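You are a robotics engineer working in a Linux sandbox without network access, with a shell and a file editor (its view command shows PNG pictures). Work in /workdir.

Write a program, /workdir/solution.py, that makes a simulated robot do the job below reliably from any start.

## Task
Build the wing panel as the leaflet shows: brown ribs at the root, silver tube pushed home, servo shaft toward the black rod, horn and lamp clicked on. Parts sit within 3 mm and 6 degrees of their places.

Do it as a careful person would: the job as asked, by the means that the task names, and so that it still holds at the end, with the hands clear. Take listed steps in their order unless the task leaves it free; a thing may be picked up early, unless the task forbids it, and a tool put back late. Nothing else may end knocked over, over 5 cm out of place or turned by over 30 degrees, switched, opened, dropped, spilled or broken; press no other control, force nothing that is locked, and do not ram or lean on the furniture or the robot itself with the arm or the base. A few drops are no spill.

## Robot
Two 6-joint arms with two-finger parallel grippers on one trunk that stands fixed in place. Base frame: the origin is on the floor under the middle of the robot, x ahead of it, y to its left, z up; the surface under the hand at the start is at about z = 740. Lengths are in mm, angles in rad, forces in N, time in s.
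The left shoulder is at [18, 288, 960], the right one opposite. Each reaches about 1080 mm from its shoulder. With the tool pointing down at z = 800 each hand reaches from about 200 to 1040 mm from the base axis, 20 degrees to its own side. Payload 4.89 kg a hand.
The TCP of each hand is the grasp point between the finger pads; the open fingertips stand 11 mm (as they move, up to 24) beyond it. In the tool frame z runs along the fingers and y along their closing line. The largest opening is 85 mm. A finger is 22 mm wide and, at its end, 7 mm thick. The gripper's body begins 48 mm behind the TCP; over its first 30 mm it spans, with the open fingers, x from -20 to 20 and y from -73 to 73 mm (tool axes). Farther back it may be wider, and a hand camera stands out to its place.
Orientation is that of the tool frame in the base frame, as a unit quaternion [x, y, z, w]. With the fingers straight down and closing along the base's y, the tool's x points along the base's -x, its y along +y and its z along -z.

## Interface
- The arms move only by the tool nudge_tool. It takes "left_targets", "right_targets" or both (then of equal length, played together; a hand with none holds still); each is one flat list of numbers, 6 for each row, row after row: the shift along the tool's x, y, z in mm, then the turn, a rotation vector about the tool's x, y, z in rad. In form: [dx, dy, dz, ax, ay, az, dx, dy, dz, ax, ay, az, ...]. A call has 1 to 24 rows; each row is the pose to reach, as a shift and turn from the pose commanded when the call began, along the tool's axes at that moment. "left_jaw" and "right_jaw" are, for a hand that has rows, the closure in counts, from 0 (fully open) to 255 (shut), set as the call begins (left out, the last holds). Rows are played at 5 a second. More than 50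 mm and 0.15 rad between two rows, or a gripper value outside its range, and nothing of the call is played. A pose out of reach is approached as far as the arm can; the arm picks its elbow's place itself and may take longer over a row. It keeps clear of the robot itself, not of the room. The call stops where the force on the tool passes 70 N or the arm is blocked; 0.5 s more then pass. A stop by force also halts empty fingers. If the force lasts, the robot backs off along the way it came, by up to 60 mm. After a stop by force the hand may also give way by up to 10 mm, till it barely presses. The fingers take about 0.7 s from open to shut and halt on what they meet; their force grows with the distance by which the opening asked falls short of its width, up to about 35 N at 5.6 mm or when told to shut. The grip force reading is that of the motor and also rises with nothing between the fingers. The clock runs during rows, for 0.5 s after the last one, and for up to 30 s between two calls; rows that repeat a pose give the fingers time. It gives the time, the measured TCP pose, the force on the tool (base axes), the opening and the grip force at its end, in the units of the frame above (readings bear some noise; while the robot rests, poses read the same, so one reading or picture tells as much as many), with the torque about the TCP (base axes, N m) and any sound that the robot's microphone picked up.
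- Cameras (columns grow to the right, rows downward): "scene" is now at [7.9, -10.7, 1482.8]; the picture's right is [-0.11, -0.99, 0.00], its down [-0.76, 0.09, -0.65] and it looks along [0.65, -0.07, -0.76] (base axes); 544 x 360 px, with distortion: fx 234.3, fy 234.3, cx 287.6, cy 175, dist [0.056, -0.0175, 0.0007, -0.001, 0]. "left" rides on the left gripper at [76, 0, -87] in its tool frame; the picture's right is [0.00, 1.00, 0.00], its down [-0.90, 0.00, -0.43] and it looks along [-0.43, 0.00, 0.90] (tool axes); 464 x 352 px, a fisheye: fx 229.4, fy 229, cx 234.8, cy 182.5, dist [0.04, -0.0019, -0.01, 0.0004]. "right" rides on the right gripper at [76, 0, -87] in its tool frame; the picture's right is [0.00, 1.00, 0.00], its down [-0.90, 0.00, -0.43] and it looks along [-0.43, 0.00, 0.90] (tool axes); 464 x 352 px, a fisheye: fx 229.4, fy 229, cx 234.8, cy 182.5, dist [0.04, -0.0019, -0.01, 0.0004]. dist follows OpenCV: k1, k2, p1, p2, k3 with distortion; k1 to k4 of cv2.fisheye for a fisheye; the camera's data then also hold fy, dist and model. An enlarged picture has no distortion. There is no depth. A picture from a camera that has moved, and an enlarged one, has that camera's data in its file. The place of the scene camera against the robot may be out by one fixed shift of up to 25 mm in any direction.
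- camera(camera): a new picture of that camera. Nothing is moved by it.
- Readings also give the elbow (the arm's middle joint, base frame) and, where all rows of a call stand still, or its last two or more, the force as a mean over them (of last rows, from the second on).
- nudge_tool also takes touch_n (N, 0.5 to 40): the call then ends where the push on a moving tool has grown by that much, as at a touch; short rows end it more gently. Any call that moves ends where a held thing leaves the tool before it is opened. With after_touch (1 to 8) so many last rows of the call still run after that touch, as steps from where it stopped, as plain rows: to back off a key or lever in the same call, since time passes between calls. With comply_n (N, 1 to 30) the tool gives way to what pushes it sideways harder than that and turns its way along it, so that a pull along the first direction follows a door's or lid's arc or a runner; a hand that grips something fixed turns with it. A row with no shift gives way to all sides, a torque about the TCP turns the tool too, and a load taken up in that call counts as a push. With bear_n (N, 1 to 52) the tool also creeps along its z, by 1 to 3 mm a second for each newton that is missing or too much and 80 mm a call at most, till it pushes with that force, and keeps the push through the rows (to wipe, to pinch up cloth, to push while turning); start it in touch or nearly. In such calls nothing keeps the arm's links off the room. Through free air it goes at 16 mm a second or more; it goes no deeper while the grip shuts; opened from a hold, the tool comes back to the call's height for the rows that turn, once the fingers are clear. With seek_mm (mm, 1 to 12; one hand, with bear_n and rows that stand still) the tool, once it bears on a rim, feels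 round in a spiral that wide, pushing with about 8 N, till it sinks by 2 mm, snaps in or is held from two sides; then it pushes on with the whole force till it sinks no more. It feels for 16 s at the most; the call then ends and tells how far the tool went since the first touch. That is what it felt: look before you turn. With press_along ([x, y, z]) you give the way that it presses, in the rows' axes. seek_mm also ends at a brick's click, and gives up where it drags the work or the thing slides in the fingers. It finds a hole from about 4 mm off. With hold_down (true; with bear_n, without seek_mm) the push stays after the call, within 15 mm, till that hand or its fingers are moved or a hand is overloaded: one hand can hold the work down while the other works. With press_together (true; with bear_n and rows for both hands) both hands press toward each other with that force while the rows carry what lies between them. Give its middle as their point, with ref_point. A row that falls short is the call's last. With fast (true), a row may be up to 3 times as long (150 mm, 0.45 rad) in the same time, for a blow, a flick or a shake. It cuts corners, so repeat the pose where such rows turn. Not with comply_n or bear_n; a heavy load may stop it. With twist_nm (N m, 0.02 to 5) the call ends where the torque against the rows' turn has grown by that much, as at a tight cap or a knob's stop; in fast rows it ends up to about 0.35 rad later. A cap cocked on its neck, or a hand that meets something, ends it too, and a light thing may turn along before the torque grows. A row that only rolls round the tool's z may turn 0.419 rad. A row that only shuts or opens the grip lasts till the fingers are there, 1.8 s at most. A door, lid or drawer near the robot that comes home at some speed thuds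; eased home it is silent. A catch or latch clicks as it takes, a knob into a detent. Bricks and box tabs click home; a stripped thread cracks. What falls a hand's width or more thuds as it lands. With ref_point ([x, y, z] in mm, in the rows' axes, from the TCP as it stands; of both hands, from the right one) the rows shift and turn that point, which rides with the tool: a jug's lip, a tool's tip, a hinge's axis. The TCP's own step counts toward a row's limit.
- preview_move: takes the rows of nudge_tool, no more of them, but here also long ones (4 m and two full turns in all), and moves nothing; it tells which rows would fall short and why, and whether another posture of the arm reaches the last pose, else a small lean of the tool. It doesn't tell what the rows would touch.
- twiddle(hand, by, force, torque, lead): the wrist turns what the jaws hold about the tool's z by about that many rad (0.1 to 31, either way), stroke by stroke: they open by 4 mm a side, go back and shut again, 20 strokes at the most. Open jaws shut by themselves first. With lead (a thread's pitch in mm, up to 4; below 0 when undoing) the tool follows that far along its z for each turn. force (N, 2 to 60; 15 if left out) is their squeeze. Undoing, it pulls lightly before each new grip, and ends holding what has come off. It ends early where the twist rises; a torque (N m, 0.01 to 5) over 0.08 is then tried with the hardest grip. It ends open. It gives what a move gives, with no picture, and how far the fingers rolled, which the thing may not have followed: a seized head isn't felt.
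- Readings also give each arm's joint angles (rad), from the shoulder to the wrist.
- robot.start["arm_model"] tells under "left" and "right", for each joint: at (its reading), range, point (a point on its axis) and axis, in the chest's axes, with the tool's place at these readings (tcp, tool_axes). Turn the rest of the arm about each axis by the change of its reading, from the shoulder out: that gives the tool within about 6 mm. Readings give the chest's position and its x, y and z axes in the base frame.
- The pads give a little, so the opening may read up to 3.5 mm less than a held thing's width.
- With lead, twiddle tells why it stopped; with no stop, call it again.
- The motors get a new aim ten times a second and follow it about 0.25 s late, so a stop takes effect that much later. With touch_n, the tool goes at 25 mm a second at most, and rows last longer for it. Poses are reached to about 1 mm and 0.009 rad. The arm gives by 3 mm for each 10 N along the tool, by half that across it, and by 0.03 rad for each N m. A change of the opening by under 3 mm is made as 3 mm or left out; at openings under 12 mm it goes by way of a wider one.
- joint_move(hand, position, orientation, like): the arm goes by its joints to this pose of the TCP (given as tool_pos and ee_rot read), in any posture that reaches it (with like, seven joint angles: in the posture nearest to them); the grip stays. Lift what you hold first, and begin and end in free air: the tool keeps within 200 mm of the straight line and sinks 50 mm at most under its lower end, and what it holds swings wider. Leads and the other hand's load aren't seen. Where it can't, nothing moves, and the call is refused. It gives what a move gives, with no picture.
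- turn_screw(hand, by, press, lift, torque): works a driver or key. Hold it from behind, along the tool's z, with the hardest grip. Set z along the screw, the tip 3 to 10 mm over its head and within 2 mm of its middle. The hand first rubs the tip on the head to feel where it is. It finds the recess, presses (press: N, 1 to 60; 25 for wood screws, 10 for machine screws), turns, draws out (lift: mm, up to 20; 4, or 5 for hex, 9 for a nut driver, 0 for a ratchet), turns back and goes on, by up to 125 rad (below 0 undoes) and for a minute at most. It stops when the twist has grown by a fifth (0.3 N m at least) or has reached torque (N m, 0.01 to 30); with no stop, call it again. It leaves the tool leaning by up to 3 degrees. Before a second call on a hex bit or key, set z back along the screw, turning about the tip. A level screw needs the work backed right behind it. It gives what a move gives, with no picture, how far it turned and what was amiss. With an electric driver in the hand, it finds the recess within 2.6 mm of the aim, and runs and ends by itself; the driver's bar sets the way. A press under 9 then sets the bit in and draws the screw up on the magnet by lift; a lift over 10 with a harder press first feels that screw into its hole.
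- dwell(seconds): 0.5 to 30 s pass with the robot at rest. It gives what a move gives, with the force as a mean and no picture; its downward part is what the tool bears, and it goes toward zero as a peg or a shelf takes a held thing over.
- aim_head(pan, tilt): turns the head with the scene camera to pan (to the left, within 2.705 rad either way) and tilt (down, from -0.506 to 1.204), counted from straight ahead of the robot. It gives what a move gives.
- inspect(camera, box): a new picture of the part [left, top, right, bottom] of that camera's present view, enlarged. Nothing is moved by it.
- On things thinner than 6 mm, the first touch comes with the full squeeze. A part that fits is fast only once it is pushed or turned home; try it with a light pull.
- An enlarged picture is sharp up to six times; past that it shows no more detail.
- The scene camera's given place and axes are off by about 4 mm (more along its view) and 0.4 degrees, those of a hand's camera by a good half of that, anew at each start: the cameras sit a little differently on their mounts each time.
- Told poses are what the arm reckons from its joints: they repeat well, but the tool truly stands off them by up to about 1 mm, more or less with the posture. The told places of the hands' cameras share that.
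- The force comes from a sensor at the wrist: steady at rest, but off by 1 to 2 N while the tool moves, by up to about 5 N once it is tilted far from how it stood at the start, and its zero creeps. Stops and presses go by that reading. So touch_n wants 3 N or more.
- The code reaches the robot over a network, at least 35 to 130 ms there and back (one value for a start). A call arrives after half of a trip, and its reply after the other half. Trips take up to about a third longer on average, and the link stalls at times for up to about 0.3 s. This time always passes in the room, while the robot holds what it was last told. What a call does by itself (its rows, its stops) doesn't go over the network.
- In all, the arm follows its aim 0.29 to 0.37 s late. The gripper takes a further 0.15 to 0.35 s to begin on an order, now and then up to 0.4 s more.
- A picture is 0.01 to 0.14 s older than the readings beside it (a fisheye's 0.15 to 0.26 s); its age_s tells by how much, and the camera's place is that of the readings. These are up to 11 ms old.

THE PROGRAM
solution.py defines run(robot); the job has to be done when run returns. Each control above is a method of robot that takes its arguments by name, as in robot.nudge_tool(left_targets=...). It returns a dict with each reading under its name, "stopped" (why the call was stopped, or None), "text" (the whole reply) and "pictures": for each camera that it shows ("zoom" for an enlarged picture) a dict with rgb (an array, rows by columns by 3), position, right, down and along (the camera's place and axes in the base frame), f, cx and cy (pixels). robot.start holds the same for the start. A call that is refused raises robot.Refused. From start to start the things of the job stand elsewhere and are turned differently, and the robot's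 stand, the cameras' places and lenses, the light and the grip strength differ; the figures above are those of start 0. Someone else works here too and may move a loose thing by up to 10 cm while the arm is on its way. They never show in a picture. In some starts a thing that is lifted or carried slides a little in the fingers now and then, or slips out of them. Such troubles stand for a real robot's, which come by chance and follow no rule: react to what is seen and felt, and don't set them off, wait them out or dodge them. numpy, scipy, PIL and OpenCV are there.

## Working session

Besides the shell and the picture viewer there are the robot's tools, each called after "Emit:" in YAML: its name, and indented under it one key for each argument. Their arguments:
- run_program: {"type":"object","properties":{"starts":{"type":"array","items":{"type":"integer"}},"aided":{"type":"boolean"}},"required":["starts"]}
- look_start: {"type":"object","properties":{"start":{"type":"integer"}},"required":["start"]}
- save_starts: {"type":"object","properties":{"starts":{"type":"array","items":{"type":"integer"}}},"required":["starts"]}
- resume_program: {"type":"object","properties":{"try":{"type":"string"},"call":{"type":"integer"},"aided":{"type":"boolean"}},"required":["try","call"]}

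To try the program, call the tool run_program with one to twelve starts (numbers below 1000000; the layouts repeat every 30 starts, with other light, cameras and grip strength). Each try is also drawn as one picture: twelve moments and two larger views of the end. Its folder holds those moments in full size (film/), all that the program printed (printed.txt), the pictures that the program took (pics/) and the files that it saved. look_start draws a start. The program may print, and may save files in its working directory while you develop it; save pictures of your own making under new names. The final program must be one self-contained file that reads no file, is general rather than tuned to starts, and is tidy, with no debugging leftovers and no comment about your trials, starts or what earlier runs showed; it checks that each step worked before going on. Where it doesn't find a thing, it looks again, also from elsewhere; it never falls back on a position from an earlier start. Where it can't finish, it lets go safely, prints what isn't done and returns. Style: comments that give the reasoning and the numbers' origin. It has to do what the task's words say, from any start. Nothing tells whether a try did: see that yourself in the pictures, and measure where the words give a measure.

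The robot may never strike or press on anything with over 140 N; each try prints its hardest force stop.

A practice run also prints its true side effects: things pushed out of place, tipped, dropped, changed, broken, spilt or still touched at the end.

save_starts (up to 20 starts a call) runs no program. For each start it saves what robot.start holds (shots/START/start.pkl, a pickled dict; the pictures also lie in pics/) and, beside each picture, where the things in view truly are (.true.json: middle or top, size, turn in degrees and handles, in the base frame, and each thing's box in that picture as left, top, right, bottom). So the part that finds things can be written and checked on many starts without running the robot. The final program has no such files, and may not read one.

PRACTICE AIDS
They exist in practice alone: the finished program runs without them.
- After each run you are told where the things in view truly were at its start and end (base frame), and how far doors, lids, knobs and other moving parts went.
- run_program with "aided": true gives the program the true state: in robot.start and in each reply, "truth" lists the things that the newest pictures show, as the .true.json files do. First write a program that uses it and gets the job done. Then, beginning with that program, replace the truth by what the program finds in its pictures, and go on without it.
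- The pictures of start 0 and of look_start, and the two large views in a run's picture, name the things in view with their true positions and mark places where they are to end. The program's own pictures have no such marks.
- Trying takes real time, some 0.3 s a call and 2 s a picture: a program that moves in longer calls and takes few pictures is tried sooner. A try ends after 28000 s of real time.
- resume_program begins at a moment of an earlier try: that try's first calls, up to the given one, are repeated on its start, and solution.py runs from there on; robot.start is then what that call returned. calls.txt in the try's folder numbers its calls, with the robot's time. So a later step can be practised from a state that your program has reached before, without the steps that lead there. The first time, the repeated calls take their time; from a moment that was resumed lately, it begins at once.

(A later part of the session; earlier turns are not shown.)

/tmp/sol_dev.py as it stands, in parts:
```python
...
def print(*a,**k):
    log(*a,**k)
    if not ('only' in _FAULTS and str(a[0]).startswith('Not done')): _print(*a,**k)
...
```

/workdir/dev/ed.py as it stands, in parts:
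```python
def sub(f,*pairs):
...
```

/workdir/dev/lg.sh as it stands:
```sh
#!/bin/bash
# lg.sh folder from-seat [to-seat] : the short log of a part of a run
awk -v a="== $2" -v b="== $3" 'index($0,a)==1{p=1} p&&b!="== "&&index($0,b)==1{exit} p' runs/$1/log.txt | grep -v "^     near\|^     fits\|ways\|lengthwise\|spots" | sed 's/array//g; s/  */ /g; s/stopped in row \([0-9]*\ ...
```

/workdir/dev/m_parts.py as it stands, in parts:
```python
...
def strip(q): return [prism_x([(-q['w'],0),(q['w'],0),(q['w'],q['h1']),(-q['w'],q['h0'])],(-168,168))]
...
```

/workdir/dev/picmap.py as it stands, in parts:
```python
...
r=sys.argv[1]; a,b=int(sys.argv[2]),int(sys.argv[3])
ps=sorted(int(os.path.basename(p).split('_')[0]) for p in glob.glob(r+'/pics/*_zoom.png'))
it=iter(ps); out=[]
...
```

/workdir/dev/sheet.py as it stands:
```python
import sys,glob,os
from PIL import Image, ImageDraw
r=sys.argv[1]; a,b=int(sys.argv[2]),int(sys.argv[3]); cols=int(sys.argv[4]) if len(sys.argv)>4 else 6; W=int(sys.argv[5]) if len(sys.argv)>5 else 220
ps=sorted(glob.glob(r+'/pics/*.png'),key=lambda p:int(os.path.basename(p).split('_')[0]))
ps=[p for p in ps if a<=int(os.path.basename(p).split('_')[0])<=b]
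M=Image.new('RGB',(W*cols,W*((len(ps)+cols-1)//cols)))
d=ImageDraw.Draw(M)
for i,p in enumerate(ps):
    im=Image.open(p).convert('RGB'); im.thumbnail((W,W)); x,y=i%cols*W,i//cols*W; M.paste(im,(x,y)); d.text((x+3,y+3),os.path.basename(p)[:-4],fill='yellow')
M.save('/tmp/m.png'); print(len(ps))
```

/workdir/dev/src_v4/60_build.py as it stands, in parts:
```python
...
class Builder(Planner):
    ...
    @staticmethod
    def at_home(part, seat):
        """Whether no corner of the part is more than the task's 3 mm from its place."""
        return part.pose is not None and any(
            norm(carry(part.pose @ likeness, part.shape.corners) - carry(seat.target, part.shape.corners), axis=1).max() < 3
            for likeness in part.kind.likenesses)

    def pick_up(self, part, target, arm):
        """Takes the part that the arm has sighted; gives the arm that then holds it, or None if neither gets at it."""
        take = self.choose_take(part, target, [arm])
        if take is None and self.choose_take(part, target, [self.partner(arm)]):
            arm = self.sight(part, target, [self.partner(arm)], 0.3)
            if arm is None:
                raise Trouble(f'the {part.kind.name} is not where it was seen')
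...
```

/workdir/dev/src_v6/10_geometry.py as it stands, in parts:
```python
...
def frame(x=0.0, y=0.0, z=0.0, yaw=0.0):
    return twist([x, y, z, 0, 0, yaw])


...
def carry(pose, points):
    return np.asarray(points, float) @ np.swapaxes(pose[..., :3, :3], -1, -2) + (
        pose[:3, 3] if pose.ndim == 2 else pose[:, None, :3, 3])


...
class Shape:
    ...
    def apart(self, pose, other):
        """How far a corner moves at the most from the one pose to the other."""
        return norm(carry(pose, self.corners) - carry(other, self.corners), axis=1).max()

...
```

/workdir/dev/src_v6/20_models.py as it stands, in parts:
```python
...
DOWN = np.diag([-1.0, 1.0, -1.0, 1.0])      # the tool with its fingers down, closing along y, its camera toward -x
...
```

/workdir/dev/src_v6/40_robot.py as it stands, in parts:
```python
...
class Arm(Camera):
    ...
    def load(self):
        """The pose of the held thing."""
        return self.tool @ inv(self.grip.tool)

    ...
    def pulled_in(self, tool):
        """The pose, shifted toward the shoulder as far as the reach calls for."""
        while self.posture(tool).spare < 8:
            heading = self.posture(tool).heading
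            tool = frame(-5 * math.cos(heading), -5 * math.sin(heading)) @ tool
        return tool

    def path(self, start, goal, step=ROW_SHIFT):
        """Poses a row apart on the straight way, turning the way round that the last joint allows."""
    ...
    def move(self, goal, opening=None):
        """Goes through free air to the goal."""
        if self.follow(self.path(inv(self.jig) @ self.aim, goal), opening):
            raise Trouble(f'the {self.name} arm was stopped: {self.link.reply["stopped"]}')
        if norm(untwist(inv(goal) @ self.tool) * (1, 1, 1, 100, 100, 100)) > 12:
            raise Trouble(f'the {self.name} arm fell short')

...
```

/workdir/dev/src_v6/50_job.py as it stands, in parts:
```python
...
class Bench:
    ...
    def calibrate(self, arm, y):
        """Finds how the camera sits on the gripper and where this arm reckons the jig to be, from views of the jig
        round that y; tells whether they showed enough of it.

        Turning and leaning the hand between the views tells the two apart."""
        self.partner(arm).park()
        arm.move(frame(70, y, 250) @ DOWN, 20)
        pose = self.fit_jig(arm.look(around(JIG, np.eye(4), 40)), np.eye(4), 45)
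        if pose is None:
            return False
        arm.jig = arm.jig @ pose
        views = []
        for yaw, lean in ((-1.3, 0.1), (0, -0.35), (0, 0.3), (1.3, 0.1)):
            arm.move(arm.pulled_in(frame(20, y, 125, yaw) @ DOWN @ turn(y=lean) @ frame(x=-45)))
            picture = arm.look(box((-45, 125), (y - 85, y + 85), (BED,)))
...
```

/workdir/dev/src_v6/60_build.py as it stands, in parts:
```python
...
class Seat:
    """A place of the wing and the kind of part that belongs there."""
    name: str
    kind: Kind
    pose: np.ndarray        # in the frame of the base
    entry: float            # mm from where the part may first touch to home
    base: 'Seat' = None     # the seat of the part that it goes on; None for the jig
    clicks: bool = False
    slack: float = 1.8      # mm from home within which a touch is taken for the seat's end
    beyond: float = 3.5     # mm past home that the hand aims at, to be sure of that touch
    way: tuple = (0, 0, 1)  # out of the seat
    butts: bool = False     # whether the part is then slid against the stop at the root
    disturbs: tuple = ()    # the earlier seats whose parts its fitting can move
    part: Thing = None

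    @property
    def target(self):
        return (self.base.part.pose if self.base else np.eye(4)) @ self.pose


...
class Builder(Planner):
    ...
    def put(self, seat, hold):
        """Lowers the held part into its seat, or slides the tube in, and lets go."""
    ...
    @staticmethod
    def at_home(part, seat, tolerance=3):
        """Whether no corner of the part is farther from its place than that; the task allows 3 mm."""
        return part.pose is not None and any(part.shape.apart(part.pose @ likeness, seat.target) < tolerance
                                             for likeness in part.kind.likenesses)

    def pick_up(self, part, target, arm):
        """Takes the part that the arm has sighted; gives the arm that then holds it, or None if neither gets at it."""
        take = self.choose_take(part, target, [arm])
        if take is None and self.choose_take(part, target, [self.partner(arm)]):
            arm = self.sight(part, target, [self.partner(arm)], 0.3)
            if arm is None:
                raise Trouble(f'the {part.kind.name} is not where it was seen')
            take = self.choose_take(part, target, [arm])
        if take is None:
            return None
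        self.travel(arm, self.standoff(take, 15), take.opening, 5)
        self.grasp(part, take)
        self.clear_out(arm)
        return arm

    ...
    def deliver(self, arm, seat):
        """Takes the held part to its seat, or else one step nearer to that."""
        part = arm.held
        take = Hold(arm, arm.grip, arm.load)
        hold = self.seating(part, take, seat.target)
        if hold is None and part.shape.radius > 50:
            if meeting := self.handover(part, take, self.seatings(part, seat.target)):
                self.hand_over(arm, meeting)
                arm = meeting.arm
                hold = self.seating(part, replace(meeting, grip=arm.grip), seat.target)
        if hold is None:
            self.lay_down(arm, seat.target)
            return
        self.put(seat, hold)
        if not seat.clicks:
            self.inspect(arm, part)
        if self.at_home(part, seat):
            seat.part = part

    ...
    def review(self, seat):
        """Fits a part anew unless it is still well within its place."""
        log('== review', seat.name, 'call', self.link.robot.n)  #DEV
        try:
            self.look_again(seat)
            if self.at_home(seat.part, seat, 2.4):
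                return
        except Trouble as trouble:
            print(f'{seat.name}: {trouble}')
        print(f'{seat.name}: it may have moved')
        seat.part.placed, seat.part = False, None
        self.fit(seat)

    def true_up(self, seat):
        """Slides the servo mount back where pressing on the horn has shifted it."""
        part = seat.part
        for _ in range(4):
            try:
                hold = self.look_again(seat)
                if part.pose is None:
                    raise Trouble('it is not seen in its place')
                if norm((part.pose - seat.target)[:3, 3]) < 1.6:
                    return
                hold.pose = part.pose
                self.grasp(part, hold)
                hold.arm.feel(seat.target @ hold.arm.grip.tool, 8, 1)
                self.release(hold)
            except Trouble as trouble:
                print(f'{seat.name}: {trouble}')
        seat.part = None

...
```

```bash
cd /workdir && cat > /tmp/e.py <<'E'
import sys; sys.path.insert(0,'dev')
from ed import sub
sub('50_job.py', "arm.move(frame(70, y, 250) @ DOWN, 20)", "arm.move(arm.pulled_in(frame(70, y, 250) @ DOWN), 20)")
sub('60_build.py',
"""    part: Thing = None

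    @property
    def target""","""    part: Thing = None
    fittings: int = 0       # how often a part has been put there

    @property
    def target""",
("    def at_home(part, seat, tolerance=3):", "    def pick_up("),
'''    def at_home(part, seat):
        """Whether every corner of the part is within the task's 3 mm of its place.

        Its middle has to keep 1 mm of that to spare for the pictures' error, unless a third fitting does no better."""
        if part.pose is None:
            return False
        shape = part.shape
        off = norm(carry(part.pose, shape.middle) - carry(seat.target, shape.middle))
        return (off < 2 or seat.fittings > 2) and any(shape.apart(part.pose @ likeness, seat.target) < 3
                                                      for likeness in part.kind.likenesses)

''',
"""        self.put(seat, hold)
""","""        self.put(seat, hold)
        seat.fittings += 1
""",
"self.at_home(seat.part, seat, 2.4)","self.at_home(seat.part, seat)",
'"""Fits a part anew unless it is still well within its place."""','"""Fits a part anew unless it is still at home."""')
E
python /tmp/e.py; dev/build.sh; grep -n "likenesses\b" dev/src/20_models.py | head; grep -n "END_FOR_END =\|SAME =\|^[A-Z_]* = Kind" -A1 dev/src/20_models.py | cut -c1-200; grep -n "self.middle\|def middle" -A1 dev/src/10_geometry.py
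```

```text
195:    likenesses: tuple = (np.eye(4),)    # turns after which it is the same part
218:                      for likeness in self.likenesses]
229:        return min((pose @ likeness for likeness in self.likenesses), key=lambda pose: round(slant(pose), 3))
247:END_FOR_END = (np.eye(4), frame(yaw=math.pi))
248-GAPS = (6.5, 51.5, -51)             # where the fingers on a long part pass between ribs, saddles and rests
--
281:SPRUCE_SPAR = Kind('spar', SPAR, 'spruce', TRAY_HEIGHT,
282-                   grips(SPAR, ACROSS, at(GAPS, 3), STEEP, (4.5, 2.5, 1.2), True)
--
287:BROWN_RIB = Kind('brown rib', RIB, 'brown', 5.0,
288-                 foil_grips(RIB, 19, (7, 3, 1.2)) + askew_grips()
--
291:WING_TIP = Kind('wing tip', TIP, 'white', 0.0, foil_grips(TIP, 17, (8, 3)))
292:EDGE_STRIP = Kind('trailing edge', STRIP, 'balsa', TRAY_HEIGHT,
293-                  grips(STRIP, ACROSS, at((-44.5, 46, -20, 20), 2), STEEP, (4, 1.4), True)
--
297:CARBON_ROD = Kind('black rod', ROD, 'black', TRAY_HEIGHT,
298-                  grips(ROD, ACROSS, at(GAPS, 3), STEEP, (4, 2.2), True)
--
303:SILVER_TUBE = Kind('silver tube', TUBE, 'silver', TRAY_HEIGHT,
304-                   grips(TUBE, ACROSS, at((82, 85), 4), (0.8,), (5,), True, camera_sides=(0,))
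--
308:SERVO_MOUNT = Kind('servo mount', MOUNT, 'orange', 0.0,
309-                   grips(MOUNT, ACROSS, at((0, -8, 8), 9), STEEP, (6,), True) + small_grips(MOUNT, 7, 10))
--
311:AILERON_SERVO = Kind('servo', SERVO, 'grey', 0.0,
312-                     grips(SERVO, ACROSS, at((-3, -7, 3), 25), STEEP, (3.5,), True) + small_grips(SERVO, 19.5, 19.5))
--
314:SERVO_HORN = Kind('horn', HORN, 'white', 0.0,
315-                  grips(HORN, ACROSS, at((0,), 4.5), STEEP, (2.7,), True, (0, -4, 4, -7, 7))
--
317:RED_LAMP = Kind('lamp', LAMP, 'red', 0.0,
318-                grips(LAMP, ACROSS, at((0,), 5), STEEP, (3,), True, (0, -5, 5))
147:        self.middle = (self.low + self.high) / 2
148:        self.radius = norm(self.corners - self.middle, axis=1).max()
149-        self.slender = self.high[0] - self.low[0] > 10 * (self.high - self.low)[1:].max()
--
201:        if norm(carry(pose, other.middle) - self.middle) < self.radius + other.radius + enough:
202-            for shape, points in ((self, carry(pose, other.points)), (other, carry(inv(pose), self.points))):
```

Emit:
run_program:
  starts: [25,27,55]
  aided: true

```text
start 25: the program ran to its end; ended at 967 s after 667 calls; force stops 0; side effects: none; picture: runs/054_start25/film.png
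truly, at the start (base frame, mm): spruce spar middle [589.0, 139.0, 757.0], turned -88.0 degrees; spruce spar middle [623.0, 140.0, 757.0], turned -88.0 degrees; spruce spar middle [657.0, 142.0, 757.0], turned -88.0 degrees; plywood rib middle [848.0, -231.0, 759.0], turned -59.0 degrees; plywood rib middle [802.0, -154.0, 759.0], turned -59.0 degrees; plywood rib middle [879.0, -282.0, 759.0], turned -59.0 degrees; balsa rib middle [786.0, -128.0, 759.0], turned -59.0 degrees; balsa rib middle [833.0, -205.0, 759.0], turned -59.0 degrees; balsa rib middle [864.0, -256.0, 759.0], turned -59.0 degrees; balsa rib middle [817.0, -179.0, 759.0], turned -59.0 degrees; white wing tip middle [659.0, -297.0, 757.0], turned 4.0 degrees; carbon rod middle [827.0, 548.0, 757.0], turned -13.0 degrees; aluminium joiner tube middle [819.0, 513.0, 758.0], turned -13.0 degrees; trailing edge strip middle [837.0, 590.0, 756.0], turned -13.0 degrees; servo mount middle [812.0, 393.0, 747.0], turned -91.0 degrees; aileron servo middle [654.0, 364.0, 757.0], turned -160.0 degrees
truly, at the end (base frame, mm): spruce spar middle [827.0, 150.0, 787.0], turned -90.0 degrees; spruce spar middle [767.0, 151.0, 795.0], turned -90.0 degrees; spruce spar middle [768.0, 152.0, 773.0], turned -90.0 degrees; plywood rib middle [792.0, 270.0, 784.0], turned -90.0 degrees; plywood rib middle [792.0, 315.0, 784.0], turned -90.0 degrees; plywood rib middle [792.0, 225.0, 784.0], turned -90.0 degrees; balsa rib middle [793.0, 180.0, 784.0], turned -90.0 degrees; balsa rib middle [793.0, 65.0, 784.0], turned -90.0 degrees; balsa rib middle [793.0, 25.0, 784.0], turned -90.0 degrees; balsa rib middle [793.0, 135.0, 784.0], turned -90.0 degrees; white wing tip middle [792.0, -22.0, 787.0], turned -90.0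 degrees; carbon rod middle [721.0, 151.0, 788.0], turned -90.0 degrees; aluminium joiner tube middle [789.0, 276.0, 783.0], turned -90.0 degrees; trailing edge strip middle [891.0, 157.0, 772.0], turned -90.0 degrees; servo mount middle [798.0, 99.0, 793.0], turned -90.0 degrees; aileron servo middle [797.0, 99.0, 797.0], turned 0.0 degrees
The wing panel is built.
OFF: ['lower spar [0.5, 1.7, 1.1]', 'rib 1 [-1.5, 1.2, 1.4]', 'rib 2 [-1.2, 1.2, 1.3]', 'rib 3 [-1.0, 1.2, 1.2]', 'silver tube [-1.3, 2.2, 0.3]']

start 27: the program ran to its end; ended at 938 s after 675 calls; force stops 0; side effects: none; picture: runs/054_start27/film.png
truly, at the start (base frame, mm): spruce spar middle [434.0, -13.0, 757.0], turned -95.0 degrees; spruce spar middle [468.0, -15.0, 757.0], turned -95.0 degrees; spruce spar middle [502.0, -18.0, 757.0], turned -95.0 degrees; plywood rib middle [563.0, -395.0, 759.0], turned -90.0 degrees; plywood rib middle [563.0, -305.0, 759.0], turned -90.0 degrees; plywood rib middle [563.0, -455.0, 759.0], turned -90.0 degrees; balsa rib middle [563.0, -275.0, 759.0], turned -90.0 degrees; balsa rib middle [563.0, -365.0, 759.0], turned -90.0 degrees; balsa rib middle [563.0, -425.0, 759.0], turned -90.0 degrees; balsa rib middle [563.0, -335.0, 759.0], turned -90.0 degrees; white wing tip middle [772.0, -542.0, 757.0], turned -124.0 degrees; carbon rod middle [567.0, 405.0, 757.0], turned -16.0 degrees; aluminium joiner tube middle [557.0, 371.0, 758.0], turned -16.0 degrees; trailing edge strip middle [579.0, 447.0, 756.0], turned -16.0 degrees; servo mount middle [682.0, 283.0, 747.0], turned -114.0 degrees; aileron servo middle [523.0, 216.0, 757.0], turned -167.0 degrees
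truly, at the end (base frame, mm): spruce spar middle [679.0, 1.0, 787.0], turned -90.0 degrees; spruce spar middle [618.0, 1.0, 795.0], turned -90.0 degrees; spruce spar middle [618.0, 2.0, 773.0], turned -90.0 degrees; plywood rib middle [643.0, 120.0, 784.0], turned -90.0 degrees; plywood rib middle [643.0, 165.0, 784.0], turned -90.0 degrees; plywood rib middle [643.0, 75.0, 784.0], turned -90.0 degrees; balsa rib middle [643.0, 30.0, 784.0], turned -90.0 degrees; balsa rib middle [644.0, -85.0, 784.0], turned -90.0 degrees; balsa rib middle [644.0, -125.0, 784.0], turned -90.0 degrees; balsa rib middle [643.0, -15.0, 784.0], turned -90.0 degrees; white wing tip middle [644.0, -172.0, 787.0], turned -90.0 degrees; carbon rod middle [572.0, 2.0, 788.0], turned -90.0 degrees; aluminium joiner tube middle [641.0, 125.0, 783.0], turned 90.0 degrees; trailing edge strip middle [741.0, 8.0, 772.0], turned -90.0 degrees; servo mount middle [650.0, -50.0, 793.0], turned -90.0 degrees; aileron servo middle [650.0, -50.0, 797.0], turned 0.0 degrees
wing tip: the wing tip slipped out of the fingers
The wing panel is built.
OFF: ['servo mount [2.8, 0.2, 0.2]', 'servo [2.8, 0.2, 0.6]']

start 55: the program ran to its end; ended at 970 s after 674 calls; force stops 0; side effects: none; picture: runs/054_start55/film.png
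truly, at the start (base frame, mm): spruce spar middle [589.0, 139.0, 757.0], turned -88.0 degrees; spruce spar middle [623.0, 141.0, 757.0], turned -88.0 degrees; spruce spar middle [657.0, 142.0, 757.0], turned -88.0 degrees; plywood rib middle [848.0, -230.0, 759.0], turned -59.0 degrees; plywood rib middle [802.0, -153.0, 759.0], turned -59.0 degrees; plywood rib middle [880.0, -282.0, 759.0], turned -59.0 degrees; balsa rib middle [786.0, -128.0, 759.0], turned -59.0 degrees; balsa rib middle [833.0, -205.0, 759.0], turned -59.0 degrees; balsa rib middle [864.0, -256.0, 759.0], turned -59.0 degrees; balsa rib middle [817.0, -179.0, 759.0], turned -59.0 degrees; white wing tip middle [659.0, -296.0, 757.0], turned 4.0 degrees; carbon rod middle [827.0, 549.0, 757.0], turned -13.0 degrees; aluminium joiner tube middle [818.0, 514.0, 758.0], turned -13.0 degrees; trailing edge strip middle [837.0, 591.0, 756.0], turned -13.0 degrees; servo mount middle [812.0, 393.0, 747.0], turned -91.0 degrees; aileron servo middle [653.0, 364.0, 757.0], turned -160.0 degrees
truly, at the end (base frame, mm): spruce spar middle [829.0, 152.0, 787.0], turned -90.0 degrees; spruce spar middle [769.0, 153.0, 795.0], turned -90.0 degrees; spruce spar middle [768.0, 152.0, 773.0], turned -90.0 degrees; plywood rib middle [794.0, 270.0, 784.0], turned -90.0 degrees; plywood rib middle [794.0, 315.0, 784.0], turned -90.0 degrees; plywood rib middle [794.0, 225.0, 784.0], turned -90.0 degrees; balsa rib middle [794.0, 180.0, 784.0], turned -90.0 degrees; balsa rib middle [794.0, 65.0, 784.0], turned -90.0 degrees; balsa rib middle [794.0, 26.0, 784.0], turned -90.0 degrees; balsa rib middle [794.0, 135.0, 784.0], turned -90.0 degrees; white wing tip middle [794.0, -21.0, 787.0], turned -90.0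 degrees; carbon rod middle [723.0, 152.0, 788.0], turned -90.0 degrees; aluminium joiner tube middle [791.0, 276.0, 783.0], turned -90.0 degrees; trailing edge strip middle [891.0, 159.0, 772.0], turned -90.0 degrees; servo mount middle [800.0, 101.0, 793.0], turned -90.0 degrees; aileron servo middle [800.0, 101.0, 797.0], turned 0.0 degrees
The wing panel is built.
OFF: []
```

```bash
cd /workdir && dev/lg.sh 054_start27 "servo mount" "zzz" | cut -c1-110; echo; dev/lg.sh 054_start55 "servo mount" "zzz" | grep -v "grasp\|closed\|sight" | cut -c1-110; cat > /tmp/t.py <<'E'
import pickle,sys,glob
import numpy as np
def recs(f):
    f=open(f,'rb')
    while True:
        try: yield pickle.load(f)
        except EOFError: return
for r in ('054_start27','054_start55','054_start25'):
    last=None
    for i,(n,k,rep) in enumerate(recs(f'runs/{r}/rec.pkl')):
        t=rep.get('truth')
        if t and i>500:
            row={}
            for th in t:
                if th['name'] in('servo mount','aileron servo'): row[th['name'][:6]]=tuple(np.round(th.get('middle',th.get('top')),1)[:2].tolist())
            if row and row!=last: print(r,i,row); last=row
E
python /tmp/t.py 2>&1 | tail -50
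```

```text
== servo mount call 558 t 769.8
 sight [0.33 0.09 0.06 0. -0.03 0.01] 0.66
 grasp left [0. 0. 9.] dir [0. 0. -1.] w 23.2 lean 0.0 roll -0.42 cost 0.0 call 565
 closed 23.0 miss [-0.15 -0.23 0.44 0.07 0.06 0.01] force [-0.2, 0.4, 0.8]
 held [0.19 -0.4 0.11 0. -0.09 0.01] 0.47 call 575
 spars [-0.07 0. 0. -0. -0. -0.]
 feel [0. 0.] [0.19 0.47 0.35 -0.07 -0.11 -0.27] [0.1, 0.6, 1.7] stop
 placed [-0.04 0.64 0.05 -0.03 -0.15 -0.22] 0.59
== servo call 582 t 799.2
 sight [-0.14 -0.19 -0.02 0. 0.05 -1.91] 0.54
 grasp left [-3. -0. 25.] dir [0. 0. -1.] w 13.3 lean 0.0 roll 0.37 cost 0.0 call 591
 closed 13.4 miss [-0.02 -0.23 -0.27 -0.11 -0.15 0.24] force [0.2, 0.5, 1.1]
 held [-3.77 -0.16 -0.51 -0.01 -1.02 -0.17] 0.52 call 603
 base [-0.29 -0.07 0.02 -0.01 -0.07 0.1]
 held [-0.17 -0.04 0.01 -0.02 -0.03 -0.03] 0.53 call 606
 base [-0.07 -0.13 0.03 -0. -0.03 -0.04]
 feel [1. 0.] [0.88 -0.09 1.74 0.04 0.11 -0.17] [-0.8, 0.2, 2.1] stop
 placed [1.1 0.19 -0.02 -0.01 -0.04 -0.21] 0.6
== lamp call 613 t 845.1
 sight [-0.49 0.66 -0.04 -0. 0.02 5.37] 0.61
 grasp right [0. 0. 5.] dir [0. 0. -1.] w 13.0 lean 0.0 roll 0.12 cost 1.1 call 623
 closed 12.8 miss [-0.58 0.24 -0.43 -0.14 -0.08 -0.06] force [0.3, -0.1, -0.4]
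 held [-0.5 -0.13 0.02 0. 0.02 -0.] 0.48 call 633
 base [0.36 0.35 -0. -0.02 0.07 0.39]
 feel [0. 0.] [-0.43 -0.27 1.3 0.17 0.2 -0.07] [0.0, -0.1, 0.4] stop
 press 12 [0.34 0.16 0.4] [-0.2, 0.4, -1.0] heard: snap
== horn call 639 t 883.8
 sight [-0.55 -0.92 0. 0. 0.01 2.9] 0.56
 grasp left [0. 0. 4.5] dir [0. 0. -1.] w 11.0 lean 0.0 roll -1.03 cost 1.3 call 648
 closed 10.9 miss [-0.38 -0.33 -0.03 0.07 0.05 0.19] force [-0.2, 0.3, 0.9]
 held [-1.14 -0.2 0.12 0.01 -0.04 -0.28] 0.47 call 658
 base [0.75 0.07 -0.01 -0.01 0.08 0.21]
 feel [0. 0.] [0.55 -0.4 1.25 -0.01 -0.32 -0.13] [-0.2, 0.5, 1.9] stop
 press 12 [0.71 -0.8 1.16] [-0.6, 0.4, 3.1] 
 press 18 [0.71 -0.6 -0.14] [-1.1, 0.3, 3.7] heard: snap
 placed [1.02 0.29 0.92 0.01 0.56 0.12] 0.61
The wing panel is built.
OFF: ['servo mount [2.8, 0.2, 0.2]', 'servo [2.8, 0.2, 0.6]']

== servo mount call 554 t 795.8
 held [-0.05 -0.01 -0.1 0.01 0.02 -0.1] 0.45 call 571
 spars [1.19 -0. 0. -0. -0. 0.]
 feel [0. 0.] [0.58 -0.43 5.42 0.05 -0.1 0.01] [1.0, -0.3, 2.0] stop
 held [0. -0.58 -0.11 -0. 0.04 0.04] 0.47 call 577
 spars [1.19 -0. 0. -0. -0. 0.]
 feel [0. 0.] [0.07 0.27 0.95 0.04 -0.05 0.05] [0.8, -1.0, 1.0] stop
 placed [0.44 0.41 0.05 -0.03 -0.14 0.06] 0.57
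== servo call 584 t 832.3
 held [0.45 -0.3 -0.02 -0.01 -0.05 -0.17] 0.52 call 603
 base [-0.27 -0.32 0.02 0.04 -0.05 0.15]
 feel [0. 0.] [-0.2 -0.03 0.69 -0.1 -0.04 0.19] [1.0, -0.2, 2.2] stop
 placed [0.24 0.28 -0.02 0. -0.02 0.53] 0.51
== lamp call 610 t 868.7
 held [-0.65 0.04 0.04 0. 0.02 -0.] 0.41 call 630
 base [1.14 -0.01 0.01 -0.01 0.25 0.01]
 feel [0. 0.] [-0.41 -0.05 0.83 0.22 0.46 0.01] [0.2, -0.1, 1.7] stop
 press 12 [0.51 0.35 0.83] [-0.2, 0.0, 1.7] 
 press 18 [0.3 0.15 -0.67] [-0.2, 0.0, 2.1] heard: snap
== horn call 637 t 911.4
 held [0.72 -0.21 -0.11 0.01 0. -0.21] 0.47 call 657
 base [0.56 -0.08 -0. 0.02 0.09 0.16]
 feel [0. 1.] [0.2 0.32 2.26 -0.11 -0.07 -0.07] [1.2, -0.2, 2.1] stop
 press 12 [0.36 -0.02 2.06] [0.7, -0.1, 3.0] 
 press 18 [0.46 -0.03 0.76] [-1.5, -0.6, 5.2] heard: snap
 placed [0.53 0.4 0.05 -0.02 -0.04 0.06] 0.57
The wing panel is built.
OFF: []
Traceback (most recent call last):
  File "/tmp/t.py", line 15, in <module>
    if th['name'] in('servo mount','aileron servo'): row[th['name'][:6]]=tuple(np.round(th.get('middle',th.get('top')),1)[:2].tolist())
                                                                               ~~~~~~~~^^^^^^^^^^^^^^^^^^^^^^^^^^^^^^^^^^
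TypeError: unsupported operand type(s) for *: 'NoneType' and 'float'
```

```bash
cd /workdir && cat > /tmp/t.py <<'E'
import pickle,sys,glob
def recs(f):
    f=open(f,'rb')
    while True:
        try: yield pickle.load(f)
        except EOFError: return
for r in ('054_start27','054_start55','054_start25','050_start22'):
    last={}
    for i,(n,k,rep) in enumerate(recs(f'runs/{r}/rec.pkl')):
        for th in rep.get('truth') or []:
            if any(w in th['name'] for w in('horn','lamp','servo')): last[th['name']]=(i,{k:v for k,v in th.items() if k not in('name','box','size')})
    print(r,i)
    for k,v in last.items(): print('  ',k,str(v)[:170])
E
python /tmp/t.py
```

```text
054_start27 675
   servo mount (675, {'centre': [650.0, -50.0, 793.0], 'yaw': -90.0, 'tilt': 0, 'foot_top_z': [786.0, 800.0]})
   aileron servo (675, {'centre': [650.0, -50.0, 797.0], 'yaw': 0.0, 'tilt': 0, 'foot_top_z': [780.0, 814.0]})
054_start55 674
   servo mount (674, {'centre': [800.0, 101.0, 793.0], 'yaw': -90.0, 'tilt': 0, 'foot_top_z': [786.0, 800.0]})
   aileron servo (674, {'centre': [800.0, 101.0, 797.0], 'yaw': 0.0, 'tilt': 0, 'foot_top_z': [780.0, 814.0]})
054_start25 667
   servo mount (667, {'centre': [798.0, 99.0, 793.0], 'yaw': -90.0, 'tilt': 0, 'foot_top_z': [786.0, 800.0]})
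   aileron servo (667, {'centre': [797.0, 99.0, 797.0], 'yaw': 0.0, 'tilt': 0, 'foot_top_z': [780.0, 814.0]})
050_start22 644
   servo mount (644, {'centre': [698.0, -50.0, 793.0], 'yaw': -90.0, 'tilt': 0, 'foot_top_z': [786.0, 800.0]})
   aileron servo (644, {'centre': [699.0, -50.0, 797.0], 'yaw': 0.0, 'tilt': 0, 'foot_top_z': [780.0, 814.0]})
```

```bash
cd /workdir && cat > /tmp/e.py <<'E'
import sys; sys.path.insert(0,'dev')
from ed import sub
sub('60_build.py',
'''        """Slides the servo mount back where pressing on the horn has shifted it."""
        part = seat.part
        for _ in range(4):''',
'''        """Slides the servo mount back where pressing on the horn has shifted it.

        The play of the spars under it and of the servo in it takes up about half of the 3 mm."""
        part = seat.part
        for tolerance in (1.3, 1.3, 1.6, 2):''',
"[:3, 3]) < 1.6:","[:3, 3]) < tolerance:")
E
python /tmp/e.py; dev/build.sh final; python dev/lint.py; cp solution.py dev/final_v7.py; rm -rf dev/src_v7; cp -r dev/src dev/src_v7; diff dev/final_v6.py solution.py
cat > dev/judge.py <<'E'
"""judge.py: reads 'truly, at the end' lines on stdin and prints the worst offsets"""
import re,sys,numpy as np
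for line in sys.stdin:
    it=[(n.strip(' ;:'),np.array([float(x) for x in p.split(',')])) for n,p in re.findall(r'([a-z ]+) middle \[(.*?)\]',line)]
    if not it: continue
    low=min((p for n,p in it if n=='spruce spar'),key=lambda p:p[2])
    X=round((low[0]-18)/50)*50+18; Y=round((low[1]+164-15)/50)*50+15
    T={'spruce spar':[(0,-163.6,773),(0,-163.6,795),(60,-163.6,787)],'plywood rib':[(25,-y,784) for y in(0,45,90)],'balsa rib':[(25,-y,784) for y in(135,180,250,290)],
       'white wing tip':[(25,-337,787)],'carbon rod':[(-46,-163.6,788)],'aluminium joiner tube':[(22,-40,783)],'trailing edge strip':[(123,-157,772)],'servo mount':[(30,-215,793)],'aileron servo':[(30,-215,797)]}
    e=sorted(((min(np.linalg.norm(p-np.array(t)-(X,Y,0)) for t in T[n]),n) for n,p in it if n in T),reverse=True)
    print(X,Y,len(e),[(round(float(a),1),n) for a,n in e[:3]])
E
grep -l "truly" runs/053_start27/* 2>/dev/null
```

```text
once: ['__len__', 'run']
undefined: set()
dev: ['log(', 'log(', 'log(']
1434c1434
<         arm.move(frame(70, y, 250) @ DOWN, 20)
---
>         arm.move(arm.pulled_in(frame(70, y, 250) @ DOWN), 20)
1936a1937
>     fittings: int = 0       # how often a part has been put there
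2264,2267c2265,2274
<     def at_home(part, seat, tolerance=3):
<         """Whether no corner of the part is farther from its place than that; the task allows 3 mm."""
<         return part.pose is not None and any(part.shape.apart(part.pose @ likeness, seat.target) < tolerance
<                                              for likeness in part.kind.likenesses)
---
>     def at_home(part, seat):
>         """Whether every corner of the part is within the task's 3 mm of its place.
> 
>         Its middle has to keep 1 mm of that to spare for the pictures' error, unless a third fitting does no better."""
>         if part.pose is None:
>             return False
>         shape = part.shape
>         off = norm(carry(part.pose, shape.middle) - carry(seat.target, shape.middle))
>         return (off < 2 or seat.fittings > 2) and any(shape.apart(part.pose @ likeness, seat.target) < 3
>                                                       for likeness in part.kind.likenesses)
2306a2314
>         seat.fittings += 1
2362c2370
<         """Fits a part anew unless it is still well within its place."""
---
>         """Fits a part anew unless it is still at home."""
2365c2373
<             if self.at_home(seat.part, seat, 2.4):
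---
>             if self.at_home(seat.part, seat):
2374c2382,2384
<         """Slides the servo mount back where pressing on the horn has shifted it."""
---
>         """Slides the servo mount back where pressing on the horn has shifted it.
> 
>         The play of the spars under it and of the servo in it takes up about half of the 3 mm."""
2376c2386
<         for _ in range(4):
---
>         for tolerance in (1.3, 1.3, 1.6, 2):
2381c2391
<                 if norm((part.pose - seat.target)[:3, 3]) < 1.6:
---
>                 if norm((part.pose - seat.target)[:3, 3]) < tolerance:
runs/053_start27/solution.py
```

Emit:
run_program:
  starts: [30,31,32,33,34,85]
  aided: false

```text
start 30: the program ran to its end; ended at 913 s after 654 calls; force stops 0; side effects: none; picture: runs/055_start30/film.png
truly, at the start (base frame, mm): spruce spar middle [545.0, -56.0, 757.0], turned -89.0 degrees; spruce spar middle [579.0, -56.0, 757.0], turned -89.0 degrees; spruce spar middle [613.0, -55.0, 757.0], turned -89.0 degrees; plywood rib middle [756.0, -426.0, 759.0], turned -93.0 degrees; plywood rib middle [761.0, -336.0, 759.0], turned -93.0 degrees; plywood rib middle [752.0, -486.0, 759.0], turned -93.0 degrees; balsa rib middle [763.0, -306.0, 759.0], turned -93.0 degrees; balsa rib middle [758.0, -396.0, 759.0], turned -93.0 degrees; balsa rib middle [754.0, -456.0, 759.0], turned -93.0 degrees; balsa rib middle [759.0, -366.0, 759.0], turned -93.0 degrees; white wing tip middle [756.0, -569.0, 757.0], turned -76.0 degrees; carbon rod middle [676.0, 358.0, 757.0], turned -3.0 degrees; aluminium joiner tube middle [675.0, 322.0, 758.0], turned -3.0 degrees; trailing edge strip middle [678.0, 401.0, 756.0], turned -3.0 degrees; servo mount middle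 [988.0, 221.0, 747.0], turned 86.0 degrees; aileron servo middle [784.0, 216.0, 757.0], turned 16.0 degrees
truly, at the end (base frame, mm): spruce spar middle [778.0, -49.0, 787.0], turned -90.0 degrees; spruce spar middle [718.0, -48.0, 795.0], turned -90.0 degrees; spruce spar middle [718.0, -48.0, 773.0], turned -90.0 degrees; plywood rib middle [743.0, 70.0, 784.0], turned -90.0 degrees; plywood rib middle [743.0, 115.0, 784.0], turned -90.0 degrees; plywood rib middle [743.0, 25.0, 784.0], turned -90.0 degrees; balsa rib middle [743.0, -20.0, 784.0], turned -90.0 degrees; balsa rib middle [743.0, -135.0, 784.0], turned -90.0 degrees; balsa rib middle [743.0, -175.0, 784.0], turned -90.0 degrees; balsa rib middle [743.0, -65.0, 784.0], turned -90.0 degrees; white wing tip middle [743.0, -222.0, 787.0], turned -90.0 degrees; carbon rod middle [672.0, -48.0, 788.0], turned -90.0 degrees; aluminium joiner tube middle [740.0, 75.0, 783.0], turned 90.0 degrees; trailing edge strip middle [841.0, -42.0, 772.0], turned -90.0 degrees; servo mount middle [748.0, -99.0, 793.0], turned -90.0 degrees; aileron servo middle [748.0, -99.0, 797.0], turned 0.0 degrees
The wing panel is built.

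start 31: the program ran to its end; ended at 969 s after 689 calls; force stops 0; side effects: none; picture: runs/055_start31/film.png
truly, at the start (base frame, mm): spruce spar middle [491.0, 56.0, 757.0], turned -92.0 degrees; spruce spar middle [525.0, 55.0, 757.0], turned -92.0 degrees; spruce spar middle [559.0, 54.0, 757.0], turned -92.0 degrees; plywood rib middle [737.0, -354.0, 759.0], turned -88.0 degrees; plywood rib middle [734.0, -264.0, 759.0], turned -88.0 degrees; plywood rib middle [738.0, -414.0, 759.0], turned -88.0 degrees; balsa rib middle [733.0, -234.0, 759.0], turned -88.0 degrees; balsa rib middle [736.0, -324.0, 759.0], turned -88.0 degrees; balsa rib middle [737.0, -384.0, 759.0], turned -88.0 degrees; balsa rib middle [735.0, -294.0, 759.0], turned -88.0 degrees; white wing tip middle [537.0, -437.0, 757.0], turned -91.0 degrees; carbon rod middle [660.0, 439.0, 757.0], turned 4.0 degrees; aluminium joiner tube middle [663.0, 403.0, 758.0], turned 4.0 degrees; trailing edge strip middle [658.0, 482.0, 756.0], turned 4.0 degrees; servo mount middle [887.0, 371.0, 747.0], turned -126.0 degrees; aileron servo middle [587.0, 289.0, 757.0], turned -130.0 degrees
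truly, at the end (base frame, mm): spruce spar middle [728.0, 51.0, 787.0], turned -90.0 degrees; spruce spar middle [668.0, 51.0, 795.0], turned -90.0 degrees; spruce spar middle [668.0, 52.0, 773.0], turned -90.0 degrees; plywood rib middle [693.0, 170.0, 784.0], turned -90.0 degrees; plywood rib middle [693.0, 215.0, 784.0], turned -90.0 degrees; plywood rib middle [693.0, 125.0, 784.0], turned -90.0 degrees; balsa rib middle [693.0, 80.0, 784.0], turned -90.0 degrees; balsa rib middle [693.0, -35.0, 784.0], turned -90.0 degrees; balsa rib middle [694.0, -75.0, 784.0], turned -90.0 degrees; balsa rib middle [693.0, 35.0, 784.0], turned -90.0 degrees; white wing tip middle [694.0, -122.0, 787.0], turned -90.0 degrees; carbon rod middle [622.0, 53.0, 788.0], turned -90.0 degrees; aluminium joiner tube middle [689.0, 176.0, 783.0], turned 90.0 degrees; trailing edge strip middle [791.0, 58.0, 772.0], turned -90.0 degrees; servo mount middle [699.0, -1.0, 793.0], turned -90.0 degrees; aileron servo middle [699.0, 0.0, 797.0], turned 0.0 degrees
The wing panel is built.

start 32: the program ran to its end; ended at 2275 s after 1555 calls; force stops 0; side effects: none; picture: runs/055_start32/film.png
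truly, at the start (base frame, mm): spruce spar middle [494.0, -50.0, 757.0], turned -90.0 degrees; spruce spar middle [528.0, -50.0, 757.0], turned -90.0 degrees; spruce spar middle [562.0, -50.0, 757.0], turned -90.0 degrees; plywood rib middle [743.0, -448.0, 759.0], turned -84.0 degrees; plywood rib middle [733.0, -359.0, 759.0], turned -84.0 degrees; plywood rib middle [750.0, -508.0, 759.0], turned -84.0 degrees; balsa rib middle [730.0, -329.0, 759.0], turned -84.0 degrees; balsa rib middle [740.0, -418.0, 759.0], turned -84.0 degrees; balsa rib middle [747.0, -478.0, 759.0], turned -84.0 degrees; balsa rib middle [737.0, -389.0, 759.0], turned -84.0 degrees; white wing tip middle [549.0, -458.0, 757.0], turned -144.0 degrees; carbon rod middle [679.0, 343.0, 757.0], turned 0.0 degrees; aluminium joiner tube middle [679.0, 307.0, 758.0], turned 0.0 degrees; trailing edge strip middle [680.0, 386.0, 756.0], turned 0.0 degrees; servo mount middle [794.0, 193.0, 747.0], turned -23.0 degrees; aileron servo middle [657.0, 233.0, 757.0], turned 7.0 degrees
truly, at the end (base frame, mm): spruce spar middle [728.0, -48.0, 787.0], turned -90.0 degrees; spruce spar middle [668.0, -48.0, 795.0], turned -90.0 degrees; spruce spar middle [668.0, -48.0, 773.0], turned -90.0 degrees; plywood rib middle [693.0, 70.0, 784.0], turned -90.0 degrees; plywood rib middle [693.0, 115.0, 784.0], turned -90.0 degrees; plywood rib middle [694.0, 25.0, 784.0], turned -90.0 degrees; balsa rib middle [693.0, -20.0, 784.0], turned -90.0 degrees; balsa rib middle [693.0, -134.0, 784.0], turned -90.0 degrees; balsa rib middle [693.0, -175.0, 784.0], turned -90.0 degrees; balsa rib middle [693.0, -65.0, 784.0], turned -90.0 degrees; white wing tip middle [693.0, -222.0, 787.0], turned -90.0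 degrees; carbon rod middle [622.0, -48.0, 788.0], turned -90.0 degrees; aluminium joiner tube middle [690.0, 77.0, 783.0], turned 90.0 degrees; trailing edge strip middle [791.0, -41.0, 772.0], turned -90.0 degrees; servo mount middle [698.0, -100.0, 793.0], turned -90.0 degrees; aileron servo middle [698.0, -100.0, 797.0], turned 0.0 degrees
silver tube: the silver tube does not go home
silver tube: the silver tube does not go home
silver tube: the silver tube does not go home
silver tube: the silver tube does not go home
silver tube: the fingers did not close on the silver tube
silver tube: the silver tube does not go home
silver tube: the silver tube does not go home
silver tube: the silver tube does not go home
silver tube: the silver tube does not go home
The wing panel is built.

start 33: the program ran to its end; ended at 963 s after 679 calls; force stops 0; side effects: none; picture: runs/055_start33/film.png
truly, at the start (base frame, mm): spruce spar middle [494.0, 50.0, 757.0], turned -90.0 degrees; spruce spar middle [528.0, 50.0, 757.0], turned -90.0 degrees; spruce spar middle [562.0, 50.0, 757.0], turned -90.0 degrees; plywood rib middle [729.0, -324.0, 759.0], turned -99.0 degrees; plywood rib middle [744.0, -235.0, 759.0], turned -99.0 degrees; plywood rib middle [720.0, -383.0, 759.0], turned -99.0 degrees; balsa rib middle [749.0, -205.0, 759.0], turned -99.0 degrees; balsa rib middle [734.0, -294.0, 759.0], turned -99.0 degrees; balsa rib middle [724.0, -353.0, 759.0], turned -99.0 degrees; balsa rib middle [739.0, -265.0, 759.0], turned -99.0 degrees; white wing tip middle [555.0, -314.0, 757.0], turned 37.0 degrees; carbon rod middle [657.0, 462.0, 757.0], turned 19.0 degrees; aluminium joiner tube middle [669.0, 429.0, 758.0], turned 19.0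 degrees; trailing edge strip middle [643.0, 503.0, 756.0], turned 19.0 degrees; servo mount middle [771.0, 295.0, 747.0], turned -117.0 degrees; aileron servo middle [609.0, 281.0, 757.0], turned -113.0 degrees
truly, at the end (base frame, mm): spruce spar middle [728.0, 51.0, 787.0], turned -90.0 degrees; spruce spar middle [668.0, 51.0, 795.0], turned -90.0 degrees; spruce spar middle [668.0, 52.0, 773.0], turned -90.0 degrees; plywood rib middle [693.0, 170.0, 784.0], turned -90.0 degrees; plywood rib middle [693.0, 215.0, 784.0], turned -90.0 degrees; plywood rib middle [693.0, 125.0, 784.0], turned -90.0 degrees; balsa rib middle [694.0, 80.0, 784.0], turned -90.0 degrees; balsa rib middle [694.0, -35.0, 784.0], turned -90.0 degrees; balsa rib middle [693.0, -75.0, 784.0], turned -90.0 degrees; balsa rib middle [693.0, 35.0, 784.0], turned -90.0 degrees; white wing tip middle [694.0, -122.0, 787.0], turned -90.0 degrees; carbon rod middle [622.0, 51.0, 788.0], turned -90.0 degrees; aluminium joiner tube middle [690.0, 174.0, 783.0], turned 90.0 degrees; trailing edge strip middle [791.0, 59.0, 772.0], turned -90.0 degrees; servo mount middle [699.0, 0.0, 793.0], turned -90.0 degrees; aileron servo middle [699.0, 1.0, 797.0], turned 0.0 degrees
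The wing panel is built.

start 34: the program ran to its end; ended at 927 s after 703 calls; force stops 0; side effects: none; picture: runs/055_start34/film.png
truly, at the start (base frame, mm): spruce spar middle [426.0, 34.0, 757.0], turned -90.0 degrees; spruce spar middle [460.0, 34.0, 757.0], turned -90.0 degrees; spruce spar middle [494.0, 34.0, 757.0], turned -90.0 degrees; plywood rib middle [706.0, -386.0, 759.0], turned -103.0 degrees; plywood rib middle [726.0, -298.0, 759.0], turned -103.0 degrees; plywood rib middle [693.0, -444.0, 759.0], turned -103.0 degrees; balsa rib middle [732.0, -269.0, 759.0], turned -103.0 degrees; balsa rib middle [713.0, -357.0, 759.0], turned -103.0 degrees; balsa rib middle [700.0, -415.0, 759.0], turned -103.0 degrees; balsa rib middle [719.0, -327.0, 759.0], turned -103.0 degrees; white wing tip middle [504.0, -421.0, 757.0], turned -119.0 degrees; carbon rod middle [641.0, 372.0, 757.0], turned -5.0 degrees; aluminium joiner tube middle [638.0, 336.0, 758.0], turned -5.0 degrees; trailing edge strip middle [645.0, 415.0, 756.0], turned -5.0 degrees; servo mount middle [793.0, 264.0, 747.0], turned 152.0 degrees; aileron servo middle [617.0, 222.0, 757.0], turned -52.0 degrees
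truly, at the end (base frame, mm): spruce spar middle [678.0, 2.0, 787.0], turned -90.0 degrees; spruce spar middle [617.0, 1.0, 795.0], turned -90.0 degrees; spruce spar middle [618.0, 2.0, 773.0], turned -90.0 degrees; plywood rib middle [642.0, 120.0, 784.0], turned -90.0 degrees; plywood rib middle [642.0, 165.0, 784.0], turned -90.0 degrees; plywood rib middle [642.0, 75.0, 784.0], turned -90.0 degrees; balsa rib middle [642.0, 30.0, 784.0], turned -90.0 degrees; balsa rib middle [642.0, -85.0, 784.0], turned -90.0 degrees; balsa rib middle [642.0, -125.0, 784.0], turned -90.0 degrees; balsa rib middle [642.0, -15.0, 784.0], turned -90.0 degrees; white wing tip middle [642.0, -172.0, 787.0], turned -90.0 degrees; carbon rod middle [571.0, 1.0, 788.0], turned -90.0 degrees; aluminium joiner tube middle [639.0, 125.0, 783.0], turned 90.0 degrees; trailing edge strip middle [741.0, 8.0, 772.0], turned -90.0 degrees; servo mount middle [647.0, -51.0, 793.0], turned -90.0 degrees; aileron servo middle [646.0, -51.0, 797.0], turned 0.0 degrees
The wing panel is built.

start 85: the program ran to its end; ended at 963 s after 648 calls; force stops 0; side effects: none; picture: runs/055_start85/film.png
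truly, at the start (base frame, mm): spruce spar middle [589.0, 139.0, 757.0], turned -88.0 degrees; spruce spar middle [623.0, 140.0, 757.0], turned -88.0 degrees; spruce spar middle [657.0, 142.0, 757.0], turned -88.0 degrees; plywood rib middle [848.0, -231.0, 759.0], turned -59.0 degrees; plywood rib middle [802.0, -154.0, 759.0], turned -59.0 degrees; plywood rib middle [879.0, -282.0, 759.0], turned -59.0 degrees; balsa rib middle [786.0, -128.0, 759.0], turned -59.0 degrees; balsa rib middle [833.0, -205.0, 759.0], turned -59.0 degrees; balsa rib middle [864.0, -256.0, 759.0], turned -59.0 degrees; balsa rib middle [817.0, -179.0, 759.0], turned -59.0 degrees; white wing tip middle [659.0, -297.0, 757.0], turned 4.0 degrees; carbon rod middle [827.0, 548.0, 757.0], turned -13.0 degrees; aluminium joiner tube middle [819.0, 513.0, 758.0], turned -13.0 degrees; trailing edge strip middle [837.0, 590.0, 756.0], turned -13.0 degrees; servo mount middle [812.0, 393.0, 747.0], turned -91.0 degrees; aileron servo middle [654.0, 364.0, 757.0], turned -160.0 degrees
truly, at the end (base frame, mm): spruce spar middle [828.0, 151.0, 787.0], turned -90.0 degrees; spruce spar middle [768.0, 150.0, 795.0], turned -90.0 degrees; spruce spar middle [768.0, 152.0, 773.0], turned -90.0 degrees; plywood rib middle [793.0, 270.0, 784.0], turned -90.0 degrees; plywood rib middle [793.0, 315.0, 784.0], turned -90.0 degrees; plywood rib middle [793.0, 225.0, 784.0], turned -90.0 degrees; balsa rib middle [793.0, 180.0, 784.0], turned -90.0 degrees; balsa rib middle [794.0, 65.0, 784.0], turned -90.0 degrees; balsa rib middle [794.0, 25.0, 784.0], turned -90.0 degrees; balsa rib middle [793.0, 135.0, 784.0], turned -90.0 degrees; white wing tip middle [794.0, -22.0, 787.0], turned -90.0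 degrees; carbon rod middle [722.0, 151.0, 788.0], turned -90.0 degrees; aluminium joiner tube middle [790.0, 276.0, 783.0], turned -90.0 degrees; trailing edge strip middle [892.0, 158.0, 772.0], turned -90.0 degrees; servo mount middle [798.0, 100.0, 793.0], turned -90.0 degrees; aileron servo middle [799.0, 100.0, 797.0], turned 0.0 degrees
The wing panel is built.
```

```bash
cd /workdir && ls runs/055_start32/pics | grep zoom.png | sed 's/_zoom.png//' | sort -n | awk '$1>440' | tr '\n' ' ' | head -c 1500; python dev/sheet.py runs/055_start32 470 720 8 200
```

```text
442 443 449 450 453 458 462 475 476 478 479 486 487 490 494 508 509 510 512 513 514 521 522 523 525 526 527 547 548 549 551 552 553 583 584 585 586 587 588 589 590 594 598 602 619 620 621 623 624 625 632 633 634 636 637 638 657 658 659 661 662 663 693 694 695 696 697 698 699 700 704 709 713 730 731 732 734 735 736 743 744 745 747 748 749 769 770 771 773 774 775 803 804 805 806 807 808 809 810 814 818 822 836 837 838 841 842 843 850 851 852 854 855 856 875 876 877 879 880 881 910 911 912 913 914 915 916 917 921 925 930 944 945 946 947 948 949 950 951 955 959 963 978 979 980 982 983 984 991 992 993 995 996 997 1015 1016 1017 1019 1020 1021 1050 1051 1052 1053 1054 1055 1056 1057 1061 1065 1069 1084 1085 1086 1088 1089 1090 1097 1098 1099 1101 1102 1103 1121 1122 1123 1125 1126 1127 1156 1157 1158 1159 1160 1161 1162 1163 1167 1172 1176 1191 1192 1193 1195 1196 1197 1204 1205 1206 1208 1209 1210 1229 1230 1231 1233 1234 1235 1264 1265 1266 1267 1268 1269 1270 1271 1275 1279 1283 1297 1298 1299 1301 1302 1303 1310 1311 1312 1314 1315 1316 1335 1336 1337 1339 1340 1341 1368 1369 1370 1371 1372 1373 1374 1375 1380 1384 1388 1402 1403 1404 1406 1407 1408 1415 1416 1417 1419 1420 1421 1439 1440 1441 1443 1444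 1445 1474 1475 1476 1479 1483 1484 1487 1491 1492 1495 1500 1501 1504 1508 1509 1512 1516 1528 1529 1535 1536 1540 1554 1555 1561 1562 1568 1581 1582 1595 1607 1608 1619 1620 66
```

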